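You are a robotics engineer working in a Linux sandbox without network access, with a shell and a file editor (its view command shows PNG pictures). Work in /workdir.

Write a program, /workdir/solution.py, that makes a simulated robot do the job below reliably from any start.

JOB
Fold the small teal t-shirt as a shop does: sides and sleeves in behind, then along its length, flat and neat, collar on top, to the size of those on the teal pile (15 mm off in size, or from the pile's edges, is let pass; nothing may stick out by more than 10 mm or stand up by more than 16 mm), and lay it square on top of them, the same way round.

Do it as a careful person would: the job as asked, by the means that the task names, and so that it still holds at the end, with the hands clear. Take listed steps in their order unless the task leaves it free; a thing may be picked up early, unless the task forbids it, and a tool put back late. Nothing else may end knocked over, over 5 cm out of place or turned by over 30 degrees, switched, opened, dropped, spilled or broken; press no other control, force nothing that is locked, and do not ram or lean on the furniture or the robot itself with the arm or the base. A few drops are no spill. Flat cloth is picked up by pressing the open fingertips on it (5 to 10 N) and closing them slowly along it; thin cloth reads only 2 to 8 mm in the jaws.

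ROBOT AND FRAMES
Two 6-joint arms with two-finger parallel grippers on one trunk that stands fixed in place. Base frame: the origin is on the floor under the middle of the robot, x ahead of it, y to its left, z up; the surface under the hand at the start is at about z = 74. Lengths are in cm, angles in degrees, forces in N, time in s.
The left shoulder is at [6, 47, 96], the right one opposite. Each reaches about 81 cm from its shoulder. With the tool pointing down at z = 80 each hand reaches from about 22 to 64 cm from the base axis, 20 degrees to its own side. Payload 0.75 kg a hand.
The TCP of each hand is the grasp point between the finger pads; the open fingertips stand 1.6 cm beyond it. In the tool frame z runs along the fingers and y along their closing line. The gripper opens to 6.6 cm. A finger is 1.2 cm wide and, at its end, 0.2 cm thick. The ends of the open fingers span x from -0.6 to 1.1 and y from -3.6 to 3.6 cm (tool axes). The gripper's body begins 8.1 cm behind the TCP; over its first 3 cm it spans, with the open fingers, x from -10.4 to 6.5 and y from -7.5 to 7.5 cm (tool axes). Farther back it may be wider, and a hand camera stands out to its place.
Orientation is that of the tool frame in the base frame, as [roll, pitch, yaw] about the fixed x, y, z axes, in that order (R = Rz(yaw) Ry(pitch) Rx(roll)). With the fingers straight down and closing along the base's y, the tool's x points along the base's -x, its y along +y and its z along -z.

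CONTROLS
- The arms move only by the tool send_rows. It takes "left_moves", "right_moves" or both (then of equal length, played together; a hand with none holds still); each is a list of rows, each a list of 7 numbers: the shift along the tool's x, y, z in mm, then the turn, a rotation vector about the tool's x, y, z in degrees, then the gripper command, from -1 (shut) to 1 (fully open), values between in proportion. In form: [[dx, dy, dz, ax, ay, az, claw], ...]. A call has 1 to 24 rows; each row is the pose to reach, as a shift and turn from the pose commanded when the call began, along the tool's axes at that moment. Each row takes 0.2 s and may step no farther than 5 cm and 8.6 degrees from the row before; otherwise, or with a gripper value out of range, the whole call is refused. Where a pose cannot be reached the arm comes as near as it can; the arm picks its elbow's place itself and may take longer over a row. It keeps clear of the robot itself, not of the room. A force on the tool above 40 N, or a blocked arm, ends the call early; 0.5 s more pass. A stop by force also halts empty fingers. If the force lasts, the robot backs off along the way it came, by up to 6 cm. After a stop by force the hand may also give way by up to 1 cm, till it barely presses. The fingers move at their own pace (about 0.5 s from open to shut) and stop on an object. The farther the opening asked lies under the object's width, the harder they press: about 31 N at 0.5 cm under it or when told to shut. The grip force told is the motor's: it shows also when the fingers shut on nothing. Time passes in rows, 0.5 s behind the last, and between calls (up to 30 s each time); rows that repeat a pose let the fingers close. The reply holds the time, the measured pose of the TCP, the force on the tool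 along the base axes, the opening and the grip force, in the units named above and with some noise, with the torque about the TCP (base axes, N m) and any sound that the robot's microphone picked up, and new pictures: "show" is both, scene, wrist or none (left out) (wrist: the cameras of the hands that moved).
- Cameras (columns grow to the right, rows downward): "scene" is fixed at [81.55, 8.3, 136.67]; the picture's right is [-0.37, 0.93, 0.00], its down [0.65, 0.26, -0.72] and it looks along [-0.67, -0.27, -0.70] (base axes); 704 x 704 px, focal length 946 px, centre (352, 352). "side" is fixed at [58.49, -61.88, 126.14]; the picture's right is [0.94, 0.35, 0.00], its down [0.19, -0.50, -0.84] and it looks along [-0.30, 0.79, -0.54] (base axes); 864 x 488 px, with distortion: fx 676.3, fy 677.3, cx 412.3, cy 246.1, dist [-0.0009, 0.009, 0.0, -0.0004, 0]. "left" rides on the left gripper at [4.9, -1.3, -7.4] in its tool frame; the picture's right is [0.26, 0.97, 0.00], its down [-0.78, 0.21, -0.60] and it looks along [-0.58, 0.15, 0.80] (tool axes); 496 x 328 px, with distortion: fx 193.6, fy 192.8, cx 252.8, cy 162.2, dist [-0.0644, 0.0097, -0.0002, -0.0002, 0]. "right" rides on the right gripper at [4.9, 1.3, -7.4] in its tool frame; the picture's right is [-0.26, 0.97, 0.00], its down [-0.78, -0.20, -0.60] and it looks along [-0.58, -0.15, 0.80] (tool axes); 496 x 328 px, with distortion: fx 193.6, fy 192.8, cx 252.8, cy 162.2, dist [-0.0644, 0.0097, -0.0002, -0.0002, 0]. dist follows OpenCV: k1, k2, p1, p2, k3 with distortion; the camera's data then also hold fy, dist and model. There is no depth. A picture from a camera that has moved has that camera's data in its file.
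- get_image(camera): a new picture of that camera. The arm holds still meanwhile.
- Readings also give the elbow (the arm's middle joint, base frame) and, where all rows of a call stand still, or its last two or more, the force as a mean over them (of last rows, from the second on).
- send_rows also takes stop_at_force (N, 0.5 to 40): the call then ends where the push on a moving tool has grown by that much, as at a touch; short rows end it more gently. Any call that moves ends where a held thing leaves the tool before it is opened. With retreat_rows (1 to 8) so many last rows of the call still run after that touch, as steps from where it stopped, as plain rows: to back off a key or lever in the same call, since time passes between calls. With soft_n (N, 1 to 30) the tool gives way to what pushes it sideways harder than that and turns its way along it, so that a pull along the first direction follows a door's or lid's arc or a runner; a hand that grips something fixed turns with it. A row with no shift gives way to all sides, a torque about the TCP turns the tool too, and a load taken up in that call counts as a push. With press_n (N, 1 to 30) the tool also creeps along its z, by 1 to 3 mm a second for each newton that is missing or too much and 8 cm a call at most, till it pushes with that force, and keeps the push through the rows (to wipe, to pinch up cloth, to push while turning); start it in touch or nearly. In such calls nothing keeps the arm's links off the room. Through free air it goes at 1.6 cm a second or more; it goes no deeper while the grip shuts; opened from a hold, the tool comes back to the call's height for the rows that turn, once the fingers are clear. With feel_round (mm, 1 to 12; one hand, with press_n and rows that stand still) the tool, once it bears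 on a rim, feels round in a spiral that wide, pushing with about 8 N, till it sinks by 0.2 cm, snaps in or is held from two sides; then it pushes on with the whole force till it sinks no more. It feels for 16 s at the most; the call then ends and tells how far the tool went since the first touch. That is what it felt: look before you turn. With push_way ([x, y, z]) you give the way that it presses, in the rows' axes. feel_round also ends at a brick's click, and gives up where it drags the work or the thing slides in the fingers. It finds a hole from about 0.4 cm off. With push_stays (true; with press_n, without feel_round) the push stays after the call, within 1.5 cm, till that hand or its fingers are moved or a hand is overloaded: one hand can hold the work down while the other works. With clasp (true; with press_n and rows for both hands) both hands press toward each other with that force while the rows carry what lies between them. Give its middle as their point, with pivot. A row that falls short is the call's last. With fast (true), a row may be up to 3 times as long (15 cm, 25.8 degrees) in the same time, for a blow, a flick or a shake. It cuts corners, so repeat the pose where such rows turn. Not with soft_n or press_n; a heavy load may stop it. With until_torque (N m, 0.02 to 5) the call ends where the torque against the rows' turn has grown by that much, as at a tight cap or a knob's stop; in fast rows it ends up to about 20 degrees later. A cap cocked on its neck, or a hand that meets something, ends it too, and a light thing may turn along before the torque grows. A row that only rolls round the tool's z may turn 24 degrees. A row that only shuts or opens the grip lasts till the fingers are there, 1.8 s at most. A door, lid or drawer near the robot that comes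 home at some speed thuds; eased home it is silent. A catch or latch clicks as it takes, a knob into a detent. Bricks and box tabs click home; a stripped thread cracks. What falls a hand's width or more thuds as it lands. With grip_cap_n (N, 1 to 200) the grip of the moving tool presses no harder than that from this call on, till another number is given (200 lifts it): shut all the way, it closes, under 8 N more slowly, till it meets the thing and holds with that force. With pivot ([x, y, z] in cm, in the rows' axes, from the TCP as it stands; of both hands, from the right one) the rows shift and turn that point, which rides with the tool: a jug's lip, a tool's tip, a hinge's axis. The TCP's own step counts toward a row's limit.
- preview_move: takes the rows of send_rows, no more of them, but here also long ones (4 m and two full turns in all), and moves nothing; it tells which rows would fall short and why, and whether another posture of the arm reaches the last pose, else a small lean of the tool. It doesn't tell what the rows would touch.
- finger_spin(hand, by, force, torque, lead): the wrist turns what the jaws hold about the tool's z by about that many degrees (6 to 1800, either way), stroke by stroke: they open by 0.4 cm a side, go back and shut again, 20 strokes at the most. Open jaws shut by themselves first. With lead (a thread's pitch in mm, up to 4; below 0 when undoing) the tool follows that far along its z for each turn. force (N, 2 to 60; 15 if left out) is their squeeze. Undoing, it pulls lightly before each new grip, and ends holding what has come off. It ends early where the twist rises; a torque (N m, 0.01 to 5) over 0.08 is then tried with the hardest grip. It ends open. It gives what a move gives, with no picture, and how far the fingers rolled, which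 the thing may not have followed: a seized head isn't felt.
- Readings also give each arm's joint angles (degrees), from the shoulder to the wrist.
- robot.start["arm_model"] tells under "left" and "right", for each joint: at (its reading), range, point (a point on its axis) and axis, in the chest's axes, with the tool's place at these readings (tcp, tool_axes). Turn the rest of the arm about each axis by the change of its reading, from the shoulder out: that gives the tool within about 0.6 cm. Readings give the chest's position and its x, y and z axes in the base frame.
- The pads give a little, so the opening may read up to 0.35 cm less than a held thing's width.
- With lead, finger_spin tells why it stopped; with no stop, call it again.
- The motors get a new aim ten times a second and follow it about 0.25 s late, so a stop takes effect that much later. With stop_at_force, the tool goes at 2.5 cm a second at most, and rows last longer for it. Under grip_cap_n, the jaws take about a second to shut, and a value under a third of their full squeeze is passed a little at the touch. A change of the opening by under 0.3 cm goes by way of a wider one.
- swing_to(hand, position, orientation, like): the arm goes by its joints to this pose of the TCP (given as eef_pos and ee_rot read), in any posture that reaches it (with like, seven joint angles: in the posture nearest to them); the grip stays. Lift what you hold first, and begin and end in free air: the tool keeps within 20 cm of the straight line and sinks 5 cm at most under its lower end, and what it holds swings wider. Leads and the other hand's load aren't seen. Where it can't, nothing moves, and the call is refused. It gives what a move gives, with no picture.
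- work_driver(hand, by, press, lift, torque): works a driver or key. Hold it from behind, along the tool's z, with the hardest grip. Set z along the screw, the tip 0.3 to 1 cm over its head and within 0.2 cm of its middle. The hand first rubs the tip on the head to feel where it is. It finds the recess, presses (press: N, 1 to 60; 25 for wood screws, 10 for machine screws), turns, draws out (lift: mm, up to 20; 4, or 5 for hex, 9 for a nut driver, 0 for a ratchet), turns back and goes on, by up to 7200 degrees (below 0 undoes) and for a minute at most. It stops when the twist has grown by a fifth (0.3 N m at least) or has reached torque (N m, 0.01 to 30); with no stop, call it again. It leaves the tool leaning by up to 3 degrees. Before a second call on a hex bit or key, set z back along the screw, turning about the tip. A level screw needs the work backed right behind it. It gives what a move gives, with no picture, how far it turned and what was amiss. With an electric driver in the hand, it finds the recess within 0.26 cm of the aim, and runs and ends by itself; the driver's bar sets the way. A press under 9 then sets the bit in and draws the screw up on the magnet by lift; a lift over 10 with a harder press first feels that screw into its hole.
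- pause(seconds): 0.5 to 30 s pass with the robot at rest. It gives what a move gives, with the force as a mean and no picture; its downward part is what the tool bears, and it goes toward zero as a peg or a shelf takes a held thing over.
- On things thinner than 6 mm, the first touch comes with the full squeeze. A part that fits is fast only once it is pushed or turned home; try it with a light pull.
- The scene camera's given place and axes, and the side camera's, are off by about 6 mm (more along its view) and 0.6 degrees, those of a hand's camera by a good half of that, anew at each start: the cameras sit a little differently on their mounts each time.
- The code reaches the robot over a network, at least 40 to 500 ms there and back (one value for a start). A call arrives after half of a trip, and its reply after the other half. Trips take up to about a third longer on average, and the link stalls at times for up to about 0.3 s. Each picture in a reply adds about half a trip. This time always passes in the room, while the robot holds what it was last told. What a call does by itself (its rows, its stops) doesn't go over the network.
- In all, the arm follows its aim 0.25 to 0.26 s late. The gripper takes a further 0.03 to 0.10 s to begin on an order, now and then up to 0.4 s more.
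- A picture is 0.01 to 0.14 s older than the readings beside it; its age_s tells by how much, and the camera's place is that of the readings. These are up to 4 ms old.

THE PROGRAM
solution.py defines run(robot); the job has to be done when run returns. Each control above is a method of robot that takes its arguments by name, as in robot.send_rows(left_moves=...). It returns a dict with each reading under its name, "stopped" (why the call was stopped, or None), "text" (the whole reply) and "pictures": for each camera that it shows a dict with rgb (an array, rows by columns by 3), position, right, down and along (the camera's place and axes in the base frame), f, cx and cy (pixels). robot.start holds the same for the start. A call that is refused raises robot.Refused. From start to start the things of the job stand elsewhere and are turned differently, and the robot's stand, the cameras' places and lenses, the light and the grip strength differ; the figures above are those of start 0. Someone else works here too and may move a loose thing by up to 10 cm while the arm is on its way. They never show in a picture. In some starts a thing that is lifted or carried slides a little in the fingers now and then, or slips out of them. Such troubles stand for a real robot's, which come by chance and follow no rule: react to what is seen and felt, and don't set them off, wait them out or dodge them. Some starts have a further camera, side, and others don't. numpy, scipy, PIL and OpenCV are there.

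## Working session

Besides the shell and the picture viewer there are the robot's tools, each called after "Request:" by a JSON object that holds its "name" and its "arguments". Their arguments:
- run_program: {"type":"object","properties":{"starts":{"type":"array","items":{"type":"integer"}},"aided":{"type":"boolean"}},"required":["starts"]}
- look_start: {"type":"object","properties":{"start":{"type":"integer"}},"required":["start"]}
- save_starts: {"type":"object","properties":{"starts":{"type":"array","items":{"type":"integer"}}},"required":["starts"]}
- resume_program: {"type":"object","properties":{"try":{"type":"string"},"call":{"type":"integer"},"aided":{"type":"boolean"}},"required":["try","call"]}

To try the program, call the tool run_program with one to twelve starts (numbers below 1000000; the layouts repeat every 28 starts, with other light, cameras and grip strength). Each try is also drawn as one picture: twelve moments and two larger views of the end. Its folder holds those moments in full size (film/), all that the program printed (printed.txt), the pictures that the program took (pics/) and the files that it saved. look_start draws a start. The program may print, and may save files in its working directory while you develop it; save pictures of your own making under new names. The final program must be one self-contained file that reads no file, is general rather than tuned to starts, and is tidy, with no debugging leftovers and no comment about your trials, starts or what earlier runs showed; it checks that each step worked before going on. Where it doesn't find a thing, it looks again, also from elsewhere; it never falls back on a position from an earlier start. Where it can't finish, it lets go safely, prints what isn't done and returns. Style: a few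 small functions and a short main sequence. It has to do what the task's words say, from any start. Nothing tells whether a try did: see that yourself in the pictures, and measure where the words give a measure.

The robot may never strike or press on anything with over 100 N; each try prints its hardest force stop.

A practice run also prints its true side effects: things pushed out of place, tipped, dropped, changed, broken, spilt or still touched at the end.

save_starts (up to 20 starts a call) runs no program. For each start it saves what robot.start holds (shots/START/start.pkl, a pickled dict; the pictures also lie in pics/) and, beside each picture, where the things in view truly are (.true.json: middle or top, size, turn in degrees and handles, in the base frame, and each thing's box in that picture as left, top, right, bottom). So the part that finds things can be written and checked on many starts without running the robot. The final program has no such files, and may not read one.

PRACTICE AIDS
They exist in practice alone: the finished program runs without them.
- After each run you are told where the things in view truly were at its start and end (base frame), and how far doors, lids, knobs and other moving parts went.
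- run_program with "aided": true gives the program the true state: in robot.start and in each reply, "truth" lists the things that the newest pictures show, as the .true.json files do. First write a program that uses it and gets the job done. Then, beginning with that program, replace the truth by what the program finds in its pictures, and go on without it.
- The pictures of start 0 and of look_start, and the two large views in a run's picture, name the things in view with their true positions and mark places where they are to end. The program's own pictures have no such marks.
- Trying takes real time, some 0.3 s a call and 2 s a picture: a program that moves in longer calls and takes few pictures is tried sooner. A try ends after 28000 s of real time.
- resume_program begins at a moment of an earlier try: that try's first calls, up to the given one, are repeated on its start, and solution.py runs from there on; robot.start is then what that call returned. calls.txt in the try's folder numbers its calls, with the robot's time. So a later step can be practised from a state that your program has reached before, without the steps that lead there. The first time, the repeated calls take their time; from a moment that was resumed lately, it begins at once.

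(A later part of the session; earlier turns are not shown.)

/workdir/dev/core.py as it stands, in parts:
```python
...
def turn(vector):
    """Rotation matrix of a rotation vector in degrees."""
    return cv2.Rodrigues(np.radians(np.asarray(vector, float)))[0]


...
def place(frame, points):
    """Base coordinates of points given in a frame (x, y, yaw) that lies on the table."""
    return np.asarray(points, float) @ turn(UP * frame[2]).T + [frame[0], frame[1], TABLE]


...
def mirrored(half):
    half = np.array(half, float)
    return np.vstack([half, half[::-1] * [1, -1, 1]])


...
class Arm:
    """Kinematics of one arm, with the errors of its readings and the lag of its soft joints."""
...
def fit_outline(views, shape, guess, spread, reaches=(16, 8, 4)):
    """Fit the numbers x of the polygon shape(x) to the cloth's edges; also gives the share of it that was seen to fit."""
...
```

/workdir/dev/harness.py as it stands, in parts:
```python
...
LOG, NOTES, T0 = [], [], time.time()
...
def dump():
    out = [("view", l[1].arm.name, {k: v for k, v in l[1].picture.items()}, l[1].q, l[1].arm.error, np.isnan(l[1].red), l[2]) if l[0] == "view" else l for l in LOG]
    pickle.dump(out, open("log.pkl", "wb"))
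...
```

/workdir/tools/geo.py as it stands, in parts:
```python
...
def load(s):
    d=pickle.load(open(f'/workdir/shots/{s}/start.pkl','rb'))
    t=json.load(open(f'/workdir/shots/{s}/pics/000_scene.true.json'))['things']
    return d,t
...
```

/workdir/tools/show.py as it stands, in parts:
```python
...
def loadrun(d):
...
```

View /workdir/tmp/a.png

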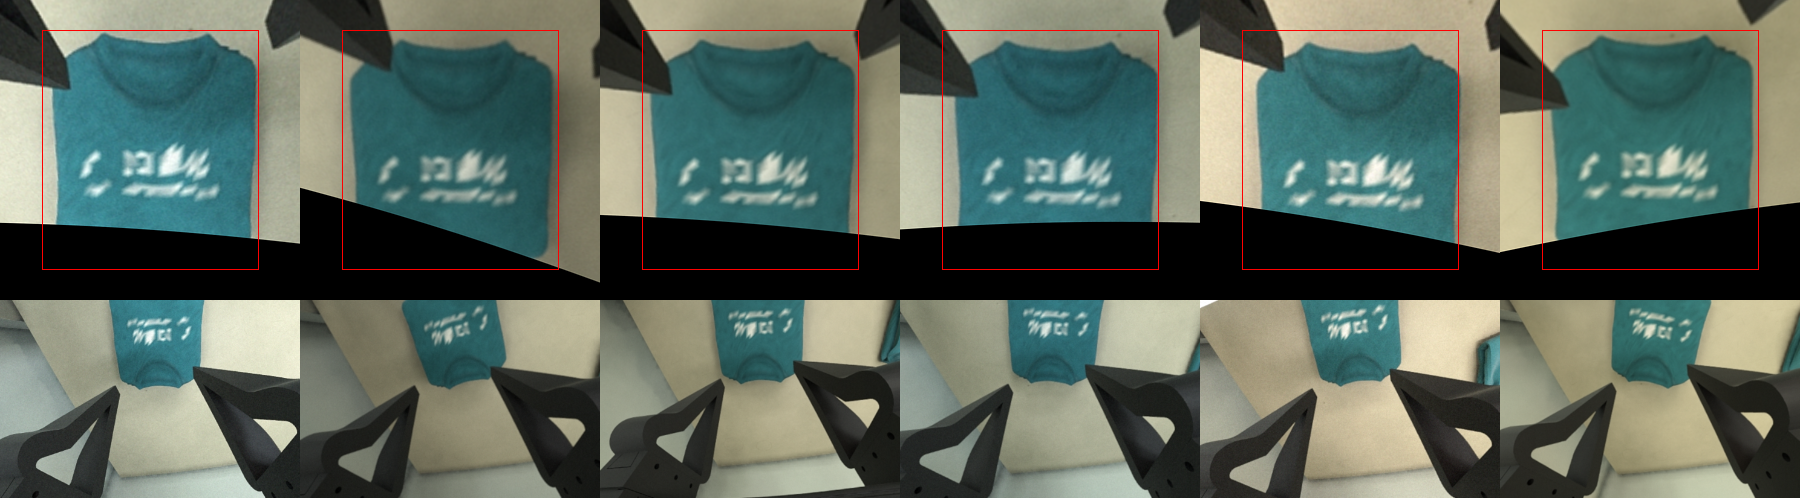

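```bash
cd /workdir && cat > tools/pile1.py <<'E'
import sys,pickle,glob,numpy as np,cv2
sys.path[:0]=['/workdir/dev','/workdir/tools']
import core as C
from show import loadrun
np.set_printoptions(precision=2,suppress=True,linewidth=200)
def shape(x):
    L,w0,w1,sh,tip,neck,z=x[3:]
    return C.place(x,C.mirrored([(-L,w0-1,z),(-L+1,w0,z),(sh,w1,z),(L-1.3,5.6,z),(L,tip,z),(neck,2.2,z)]))
D=[]
for r in sorted(glob.glob('runs/008*')+glob.glob('runs/010*')):
    try: V,S,F,log=loadrun(r)
    except Exception: continue
    if 'ov pile' not in V: continue
    n=S['ov pile'][1]; calls=[l for l in log if l[0]=='call']
    T=[c[3]['truth'] for c in calls[n:n+6] if c[3].get('truth')][-1]
    P=[t for t in T if 'neck' not in t]
    t=max(P,key=lambda t:t['centre'][2]); f=np.r_[t['centre'][:2],t['yaw']+90]
    x,share=C.fit_outline(V['ov pile'],shape,np.r_[f,9.5,8.2,8.5,7,4.5,8.7,5.3],[3,3,5]+[1]*7,(16,8,4,3))
    print(r,len(V['ov pile']),C.turn(-C.UP*f[2])@(x[:3]-f),x[3:],round(share,2)); D.append((r,f,V['ov pile']))
pickle.dump(D,open('tmp/pileviews.pkl','wb'))
E
python tools/pile1.py
```

```text
runs/008_start1 4 [-0.01 -0.17  0.12] [9.46 7.99 8.6  6.98 4.44 8.56 5.42] 0.94
runs/008_start10 4 [ 0.39 -0.22  0.63] [9.49 7.97 8.63 6.96 4.46 8.57 5.31] 0.94
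runs/008_start12 4 [ 0.04 -0.4   0.13] [9.48 8.04 8.66 7.05 4.59 8.59 5.33] 0.96
runs/008_start13 4 [-0.07 -0.   -0.1 ] [9.51 7.97 8.66 7.   4.48 8.57 5.35] 0.92
runs/008_start2 4 [ 0.1  -0.37 -0.03] [9.55 8.05 8.67 7.02 4.46 8.62 5.37] 0.92
runs/008_start23 4 [ 0.06 -0.02  0.67] [9.45 7.93 8.6  7.01 4.47 8.54 5.49] 0.95
runs/008_start26 4 [ 0.02 -0.07 -0.17] [9.46 7.97 8.63 7.05 4.59 8.56 5.44] 0.95
runs/008_start3 4 [ 0.43 -0.37  0.64] [9.48 8.   8.61 7.06 4.54 8.6  5.33] 0.95
runs/008_start5 4 [-0.05 -0.26 -0.21] [9.45 8.   8.65 7.06 4.5  8.57 5.39] 0.95
runs/008_start7 4 [-0.   -0.51 -0.52] [9.56 8.11 8.71 7.1  4.54 8.63 5.08] 0.95
runs/008_start8 4 [-0.29 -0.69 -0.32] [9.52 8.03 8.69 7.03 4.44 8.6  5.28] 0.93
runs/010_start0 4 [ 0.47 -0.36 -0.17] [9.46 7.99 8.6  7.07 4.45 8.6  5.51] 0.92
runs/010_start1 4 [ 0.05 -0.17  0.06] [9.46 8.02 8.64 6.95 4.43 8.56 5.35] 0.94
runs/010_start10 4 [ 0.42 -0.19  0.51] [9.51 8.03 8.64 6.96 4.51 8.58 5.22] 0.95
runs/010_start5 4 [-0.05 -0.21 -0.14] [9.46 7.98 8.66 6.98 4.53 8.55 5.39] 0.94
runs/010_start7 4 [-0.07 -0.52 -0.57] [9.5  8.05 8.66 7.09 4.48 8.61 5.23] 0.94
runs/010_start8 4 [-0.34 -0.7  -0.4 ] [9.5  8.02 8.65 7.09 4.45 8.62 5.37] 0.91
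```

```bash
cd /workdir && for s in 0 1 5 8 10; do echo "== $s"; grep -A1 -E "fit fold1|fit lifted|laid3|fit packet" runs/010_start$s/notes.txt | grep truth | sed -E 's/ +truth \[(\[[^]]*\], \[[^]]*\]).*\]\] (.*)/\1 neck \2/' ; grep -E "\] (drag|packet) " runs/010_start$s/notes.txt; grep laid3 runs/010_start$s/notes.txt | cut -c1-200; done; grep -E "\] (packet|placed|done|ready) " -A1 runs/015_start8/notes.txt | cut -c1-260
```

```text
== 0
[112 958s][26.7, -8.4, 75.2], [26.8, 4.7, 75.6] neck [63.3, 0.5, 74.2] 77.9
[134 1413s][32.6, -9.5, 88.6], [33.4, 4.2, 89.0] neck [55.3, -0.4, 74.2] 89.9
[138 1512s][52.2, -9.8, 77.4], [55.4, 3.4, 77.3] neck [58.4, -1.6, 74.2] 79.6
[148 1569s][54.0, -11.0, 76.8], [56.2, 3.0, 75.1] neck [58.4, -1.6, 74.2] 79.2
[132 1394s] drag 7.75 [55.29, -0.71, -6.35] 0.55
[146 1565s] packet [36.85, 0.87, -6.35] [39.28, 1.03, -11.07, 9.5, 10.12, 20.04] 0.89
[138 1512s] laid3 t 226.5 l [55.59, 5.74, 76.62] err [0.06, -0.24, 0.22] gap 0.42 Fz 3.1 r [53.9, -8.11, 76.67] err [-0.05, 0.11, 0.27] gap 0.31 Fz 2.1
== 1
[117 731s][28.0, -4.6, 75.2], [27.1, 3.7, 75.9] neck [63.9, -0.1, 74.2] 77.1
[139 1256s][35.5, -3.9, 87.6], [35.0, 3.8, 89.4] neck [56.9, 0.2, 74.2] 89.8
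[143 1359s][56.1, -6.0, 75.8], [56.7, 1.7, 77.7] neck [59.4, 1.0, 74.2] 78.3
[153 1417s][55.7, -6.1, 75.6], [57.5, 1.4, 74.4] neck [59.4, 1.0, 74.2] 78.5
[137 1237s] drag 8.0 [55.98, 1.02, 2.91] 0.53
[151 1414s] packet [37.63, -2.45, 2.91] [39.94, -2.08, 1.71, 8.55, 9.07, 19.47] 0.93
[143 1359s] laid3 t 221.7 l [55.36, 4.96, 76.51] err [0.09, -0.01, 0.11] gap 0.34 Fz 3.2 r [55.93, -7.91, 76.26] err [-0.01, 0.12, -0.14] gap 0.19 Fz 2.7
== 5
[110 769s][27.2, -2.2, 74.8], [27.7, 6.1, 75.3] neck [64.3, 1.3, 74.2] 77.7
[132 1260s][33.9, -1.3, 87.3], [34.3, 6.0, 88.7] neck [57.3, 1.7, 74.2] 89.3
[136 1377s][55.9, -1.5, 74.8], [56.9, 5.7, 76.6] neck [57.5, 1.6, 74.2] 78.1
[146 1438s][55.8, -1.6, 74.6], [57.2, 5.8, 74.7] neck [57.5, 1.6, 74.2] 77.5
[130 1231s] drag 7.0 [56.83, 1.7, -1.15] 0.68
[144 1433s] packet [38.34, 2.28, -1.15] [38.68, 2.35, -1.46, 9.01, 9.71, 18.91] 0.93
[136 1377s] laid3 t 228.5 l [56.4, 8.88, 76.3] err [-0.08, -0.27, -0.1] gap 0.23 Fz 2.9 r [56.07, -5.21, 76.28] err [-0.12, 0.1, -0.12] gap 0.18 Fz 3.4
== 8
[103 639s][27.9, -6.4, 75.8], [27.4, 1.1, 75.3] neck [63.8, 1.5, 74.2] 77.5
[132 1021s][34.7, -5.1, 87.8], [34.7, 4.7, 87.7] neck [56.6, 1.6, 74.2] 89.3
[136 1116s][56.7, -4.3, 75.1], [55.3, 6.9, 75.3] neck [59.5, 2.5, 74.2] 78.3
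[146 1171s][56.7, -4.4, 75.2], [55.2, 6.7, 75.1] neck [59.5, 2.5, 74.2] 78.1
[130 1009s] drag 7.5 [56.12, 0.68, 5.88] 0.57
[144 1167s] packet [37.75, -1.52, 5.88] [39.78, -1.98, 9.06, 8.86, 9.17, 20.31] 0.94
[136 1116s] laid3 t 190.0 l [55.51, 6.2, 76.85] err [-0.09, -0.51, 0.45] gap 0.29 Fz 3.3 r [56.86, -5.71, 76.67] err [-0.05, 0.22, 0.27] gap 0.16 Fz 3.4
== 10
[117 718s][26.7, -6.2, 75.9], [27.1, 1.5, 75.3] neck [63.9, -1.6, 74.2] 76.9
[139 1184s][34.3, -5.1, 90.3], [34.4, 2.2, 89.6] neck [56.2, -2.6, 74.2] 90.8
[143 1294s][55.2, -3.5, 78.7], [55.1, 3.0, 77.3] neck [58.7, -3.9, 74.2] 79.0
[153 1363s][57.6, -3.9, 74.4], [57.2, 2.5, 75.7] neck [58.7, -3.9, 74.2] 77.9
[137 1172s] drag 8.0 [55.98, -2.76, -1.25] 0.64
[151 1360s] packet [37.52, -0.71, -1.25] [40.42, 0.1, -4.63, 7.8, 8.59, 19.14] 0.95
[143 1294s] laid3 t 204.7 l [54.93, 4.76, 76.51] err [0.08, -0.32, 0.11] gap 0.38 Fz 3.2 r [54.7, -6.84, 76.74] err [0.13, 0.42, 0.34] gap 0.38 Fz 2.4
[24 412s] packet [50.1, 12.11, 173.27, 8.75, 9.45, 20.12] 0.88
[26 415s] fit turned t 264.9 l [52.94, 11.19, 94.73] err [-0.06, 0.19, -0.27] gap 6.56 Fz -3.3 r [52.88, -11.11, 94.71] err [-0.12, -0.11, -0.29] gap 6.56 Fz -2.6
--
[39 458s] ready t 294.2 l [37.85, 31.92, 100.12] err [-0.15, -0.08, 0.12] gap 6.56 Fz -0.9 r [38.09, -16.19, 96.2] err [0.09, -0.19, 0.2] gap 6.56 Fz -3.0
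[41 464s] hover left t 299.7 l [50.12, 18.72, 81.99] err [0.1, 0.06, -0.01] gap 6.56 Fz 3.0 r [48.44, 5.9, 82.35] err [-0.05, 0.15, 0.35] gap 6.56 Fz 3.1
--
[73 996s] placed t 333.3 l [30.28, -9.41, 82.33] err [0.28, 0.09, 0.43] gap 0.42 Fz 3.1 r [30.17, -22.52, 81.94] err [0.17, -0.02, 0.04] gap 0.51 Fz 2.0
[73 996s]       truth [[43.4, -7.6, 79.2], [43.6, -23.3, 80.9], [43.3, -13.2, 80.5], [44.2, -16.5, 80.7]] [48.2, -16.5, 77.6] 83.6
--
[81 1049s] done t 345.3 l [37.78, 12.02, 98.28] err [-0.22, 0.02, 0.28] gap 6.59 Fz -2.0 r [40.73, -13.96, 94.24] err [0.09, 0.08, -0.09] gap 6.59 Fz -0.6
[81 1049s]       truth [[43.4, -7.6, 79.2], [43.7, -23.3, 80.8], [43.4, -13.2, 80.5], [44.3, -16.4, 80.7]] [48.3, -16.5, 77.4] 83.3
```

```bash
cd /workdir && python tools/show.py tmp/a.png 5 300 010 0,1,5,8,10 'ov:ov packet@38,70,-15,15,75' && python tools/show.py tmp/b.png 4 375 x 015_8 'hung:side@40,10,88,22' 'behind:side@45,-17,88,22' 'draped:side@40,-17,84,20' 'placed:side@38,-17,80,17' placed:left placed:right 'ov:ov end@22,54,-33,-1,81.5' 'done:side@38,-17,80,17' && python -c "
import cv2,numpy as np; cv2.imwrite('tmp/a.png',np.vstack([cv2.imread('tmp/a.png'),cv2.imread('tmp/b.png')]))"
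```

```text
(no output)
```

View /workdir/tmp/a.png

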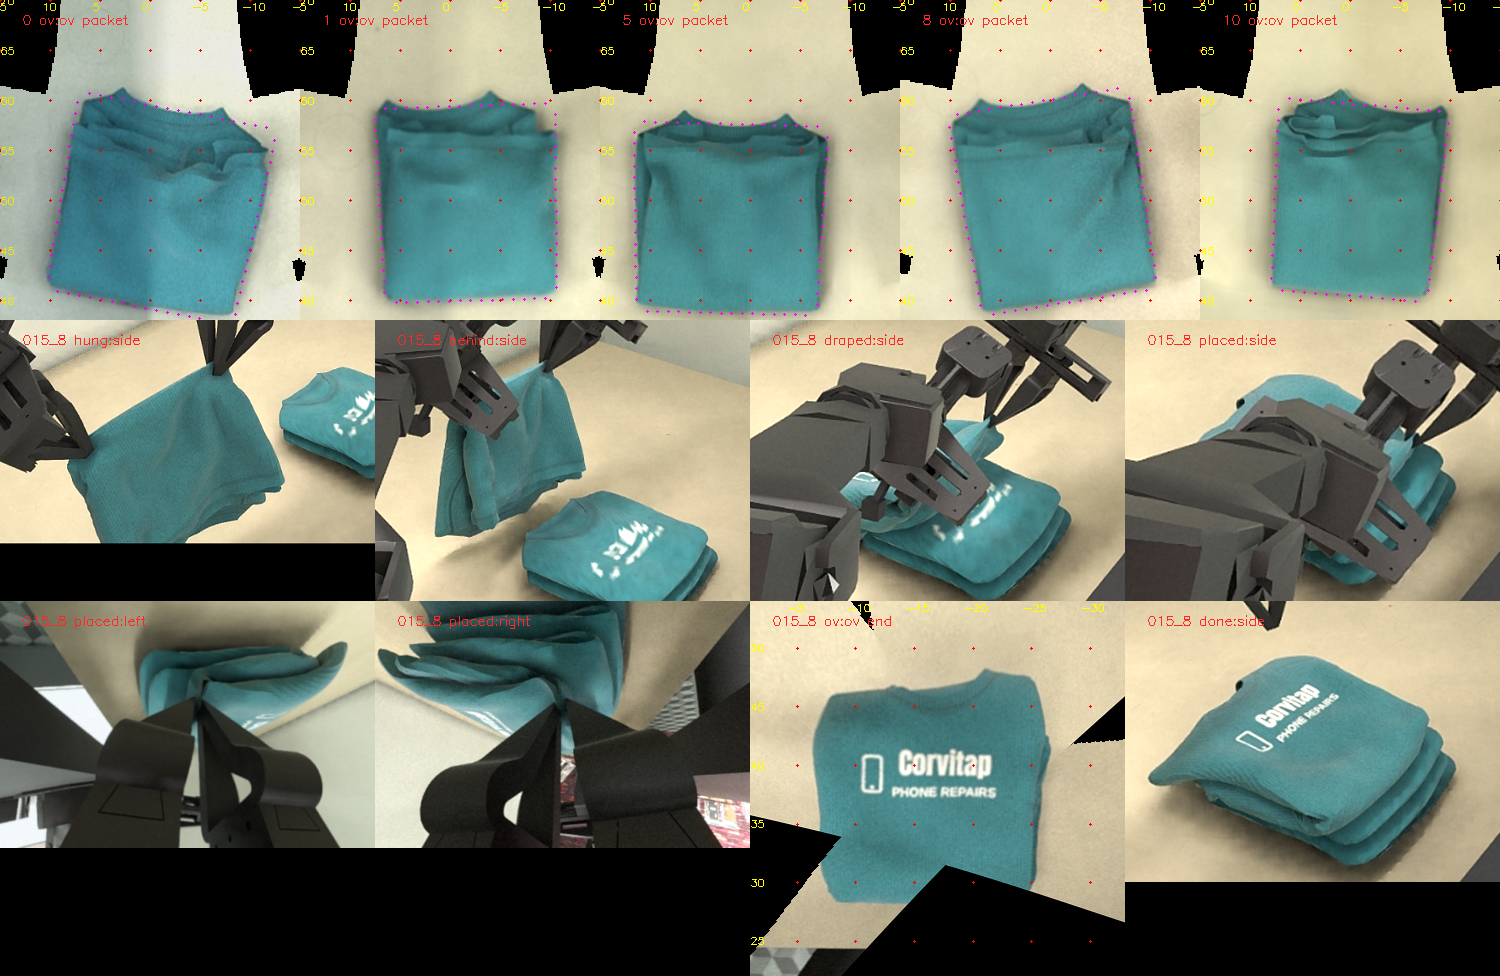

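```bash
cd /workdir && cat > tools/pinches.py <<'E'
"""pinches.py RUN starts: per pinch, how far the inner finger and the shirt moved."""
import sys,pickle,numpy as np
sys.path[:0]=['/workdir/dev','/workdir/tools']
import core as C
np.set_printoptions(precision=1,suppress=True,linewidth=200,sign=' ',floatmode='fixed')
def arm(d): a=C.Arm.__new__(C.Arm); a.__dict__.update(d); return a
N=int(sys.argv[3]) if len(sys.argv)>3 else 99
for s in sys.argv[2].split(','):
    log=pickle.load(open(f'/workdir/runs/{sys.argv[1]}_start{s}/log.pkl','rb')); T=None; k=0
    for l in log:
        if l[0]=='call':
            for t in l[3].get('truth') or []:
                if 'neck' in t: T=np.array(t['own_corners']+[t['neck']])
        if l[0]=='state' and l[1].startswith('pressed'): n=l[1].split()[1]; a=arm(l[3][n]); T0=T
        if l[0]=='state' and l[1].startswith('pinched'):
            b=arm(l[3][n]); p,R=a.tip(); out=R[:,1]*np.sign(R[:,1]@(p-T0.mean(0))); inner=p-out*a.gap/2; d=b.tip()[0]-inner; k+=1
            if k<=N: print(s,n[0],p[:2],'gap %.2f'%b.gap,'out %.1f along %.1f z %.1f'%(d@out,d@np.cross(C.UP,out),p[2]),'| hemR',(T-T0)[0,:2],'hemL',(T-T0)[1,:2],'neck',(T-T0)[4,:2])
E
python tools/pinches.py 010 0,1,5,8,10,26 6
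```

```text
0 r [ 53.5 -22.1] gap 0.39 out -0.0 along 0.2 z 74.1 | hemR [ 0.0  0.0] hemL [ 0.1  0.1] neck [-0.1 -0.3]
0 l [ 28.3 -14.0] gap 0.25 out 0.5 along -0.2 z 74.3 | hemR [ 1.1  2.1] hemL [-0.8 -1.5] neck [ 0.0  0.2]
0 r [ 53.3 -21.8] gap 0.08 out -0.1 along 0.4 z 74.3 | hemR [ 0.0  0.0] hemL [ 0.0  0.0] neck [-0.3 -0.4]
0 l [ 52.3  22.1] gap 0.17 out -0.1 along -0.2 z 74.2 | hemR [ 0.0  0.0] hemL [ 0.0  0.1] neck [-0.1  0.2]
0 r [ 27.4  13.8] gap 0.28 out 0.7 along -0.1 z 74.3 | hemR [-0.3 -0.7] hemL [ 1.3 -1.8] neck [ 0.0  0.0]
0 l [ 26.5   6.8] gap 0.48 out 0.1 along 0.1 z 74.3 | hemR [-0.1 -0.1] hemL [ 0.7 -0.1] neck [-0.1  0.0]
1 r [ 53.7 -22.1] gap 0.05 out -0.0 along 0.1 z 74.0 | hemR [-0.1  0.0] hemL [ 0.1  0.0] neck [-0.2 -0.6]
1 r [ 54.4 -21.1] gap 0.24 out -0.1 along 0.3 z 74.0 | hemR [ 0.0  0.0] hemL [ 0.0  0.0] neck [ 0.0  0.0]
1 l [ 28.8 -14.5] gap 0.22 out 0.9 along 0.1 z 74.5 | hemR [ 1.4  1.9] hemL [-0.9 -1.4] neck [-0.2  0.0]
1 l [ 52.1  22.0] gap 0.00 out -0.1 along -0.2 z 74.2 | hemR [ 0.0  0.0] hemL [-0.1  0.0] neck [-0.2  0.4]
1 l [ 51.2  24.0] gap 0.24 out -0.1 along -0.2 z 74.2 | hemR [ 0.0  0.0] hemL [ 0.0 -0.1] neck [-0.1  0.4]
1 r [ 27.6  13.4] gap 0.22 out 0.5 along 0.2 z 74.5 | hemR [-0.5  0.7] hemL [ 1.5 -1.4] neck [-0.1 -0.2]
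5 r [ 52.7 -20.8] gap 0.18 out -0.1 along 0.2 z 74.3 | hemR [ 0.0  0.0] hemL [ 0.0  0.0] neck [ 0.0 -0.3]
5 l [ 28.6 -12.3] gap 0.21 out 0.6 along -0.0 z 74.2 | hemR [ 1.4  2.0] hemL [-0.9 -0.9] neck [-0.1  0.0]
5 l [ 53.4  23.4] gap 0.05 out 0.0 along -0.1 z 74.2 | hemR [ 0.0  0.0] hemL [-0.1  0.0] neck [-0.3  0.7]
5 l [ 53.8  22.4] gap 0.16 out 0.1 along -0.0 z 74.2 | hemR [ 0.0  0.0] hemL [ 0.0  0.0] neck [ 0.0  0.0]
5 r [ 28.5  15.6] gap 0.21 out 0.8 along -0.2 z 74.6 | hemR [-0.6  1.0] hemL [ 1.3 -1.7] neck [-0.2 -0.3]
5 l [ 26.3   9.2] gap 0.23 out 0.2 along 0.1 z 74.2 | hemR [-0.2  0.0] hemL [-0.2 -0.1] neck [-0.3  0.2]
8 r [ 54.4 -22.3] gap 0.38 out 0.1 along 0.3 z 74.1 | hemR [ 0.0  0.0] hemL [ 0.0  0.0] neck [ 0.0 -0.2]
8 l [ 29.1 -15.9] gap 0.26 out 0.5 along 0.0 z 74.7 | hemR [ 1.1  2.2] hemL [-0.9 -1.8] neck [-0.3  0.0]
8 l [ 50.9  21.4] gap 0.22 out -0.1 along -0.1 z 74.2 | hemR [ 0.0  0.0] hemL [-0.1  0.1] neck [-0.3  0.4]
8 r [ 26.7  11.4] gap 0.26 out 0.5 along -0.0 z 74.5 | hemR [-0.4  0.7] hemL [ 1.2 -2.2] neck [ 0.0 -0.2]
8 l [ 25.4   3.3] gap 0.00 out 0.0 along -0.2 z 75.7 | hemR [ 0.0  0.0] hemL [ 0.0 -0.2] neck [ 0.0  0.0]
8 l [ 26.1   2.9] gap 0.32 out 0.3 along 0.2 z 74.4 | hemR [-0.1  0.1] hemL [ 0.0 -0.1] neck [ 0.0  0.0]
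10 r [ 55.8 -23.4] gap 0.00 out 0.1 along 0.3 z 74.2 | hemR [ 0.0  0.0] hemL [ 0.0  0.0] neck [ 0.0 -0.3]
10 r [ 54.7 -25.6] gap 0.19 out 0.0 along 0.2 z 74.2 | hemR [ 0.0  0.0] hemL [ 0.1  0.0] neck [ 0.0 -0.2]
10 l [ 29.6 -15.7] gap 0.21 out 0.7 along 0.1 z 74.5 | hemR [ 2.2  1.1] hemL [-0.8 -1.4] neck [-0.1  0.1]
10 l [ 53.9  20.7] gap 0.04 out 0.0 along -0.3 z 74.2 | hemR [ 0.0  0.0] hemL [-0.1  0.0] neck [-0.1  0.7]
10 l [ 55.0  19.2] gap 0.27 out -0.1 along -0.2 z 74.2 | hemR [ 0.0  0.0] hemL [-0.1  0.0] neck [ 0.0  0.0]
10 r [ 27.9  11.8] gap 0.25 out 0.4 along 0.0 z 74.5 | hemR [-0.6  1.2] hemL [ 1.7 -2.2] neck [-0.2 -0.2]
26 r [ 53.1 -21.9] gap 0.13 out -0.1 along 0.2 z 74.4 | hemR [ 0.0  0.0] hemL [ 0.0  0.0] neck [-0.2 -0.2]
26 l [ 29.3 -15.0] gap 0.22 out 0.6 along -0.1 z 74.6 | hemR [ 1.1  2.2] hemL [-1.0 -1.5] neck [-0.2  0.0]
26 r [ 52.7 -22.0] gap 0.13 out -0.1 along 0.5 z 74.3 | hemR [ 0.0  0.0] hemL [ 0.0  0.0] neck [-0.1 -0.1]
26 l [ 50.8  20.8] gap 0.00 out -0.1 along -0.1 z 74.2 | hemR [ 0.0  0.0] hemL [-0.1  0.0] neck [-0.1  0.1]
26 l [ 49.5  22.7] gap 0.22 out -0.1 along -0.2 z 74.2 | hemR [ 0.0  0.0] hemL [ 0.0  0.1] neck [-0.1  0.4]
26 r [ 27.5  12.8] gap 0.22 out 0.6 along 0.1 z 74.2 | hemR [-0.6  0.7] hemL [ 1.7 -1.1] neck [ 0.0 -0.2]
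```

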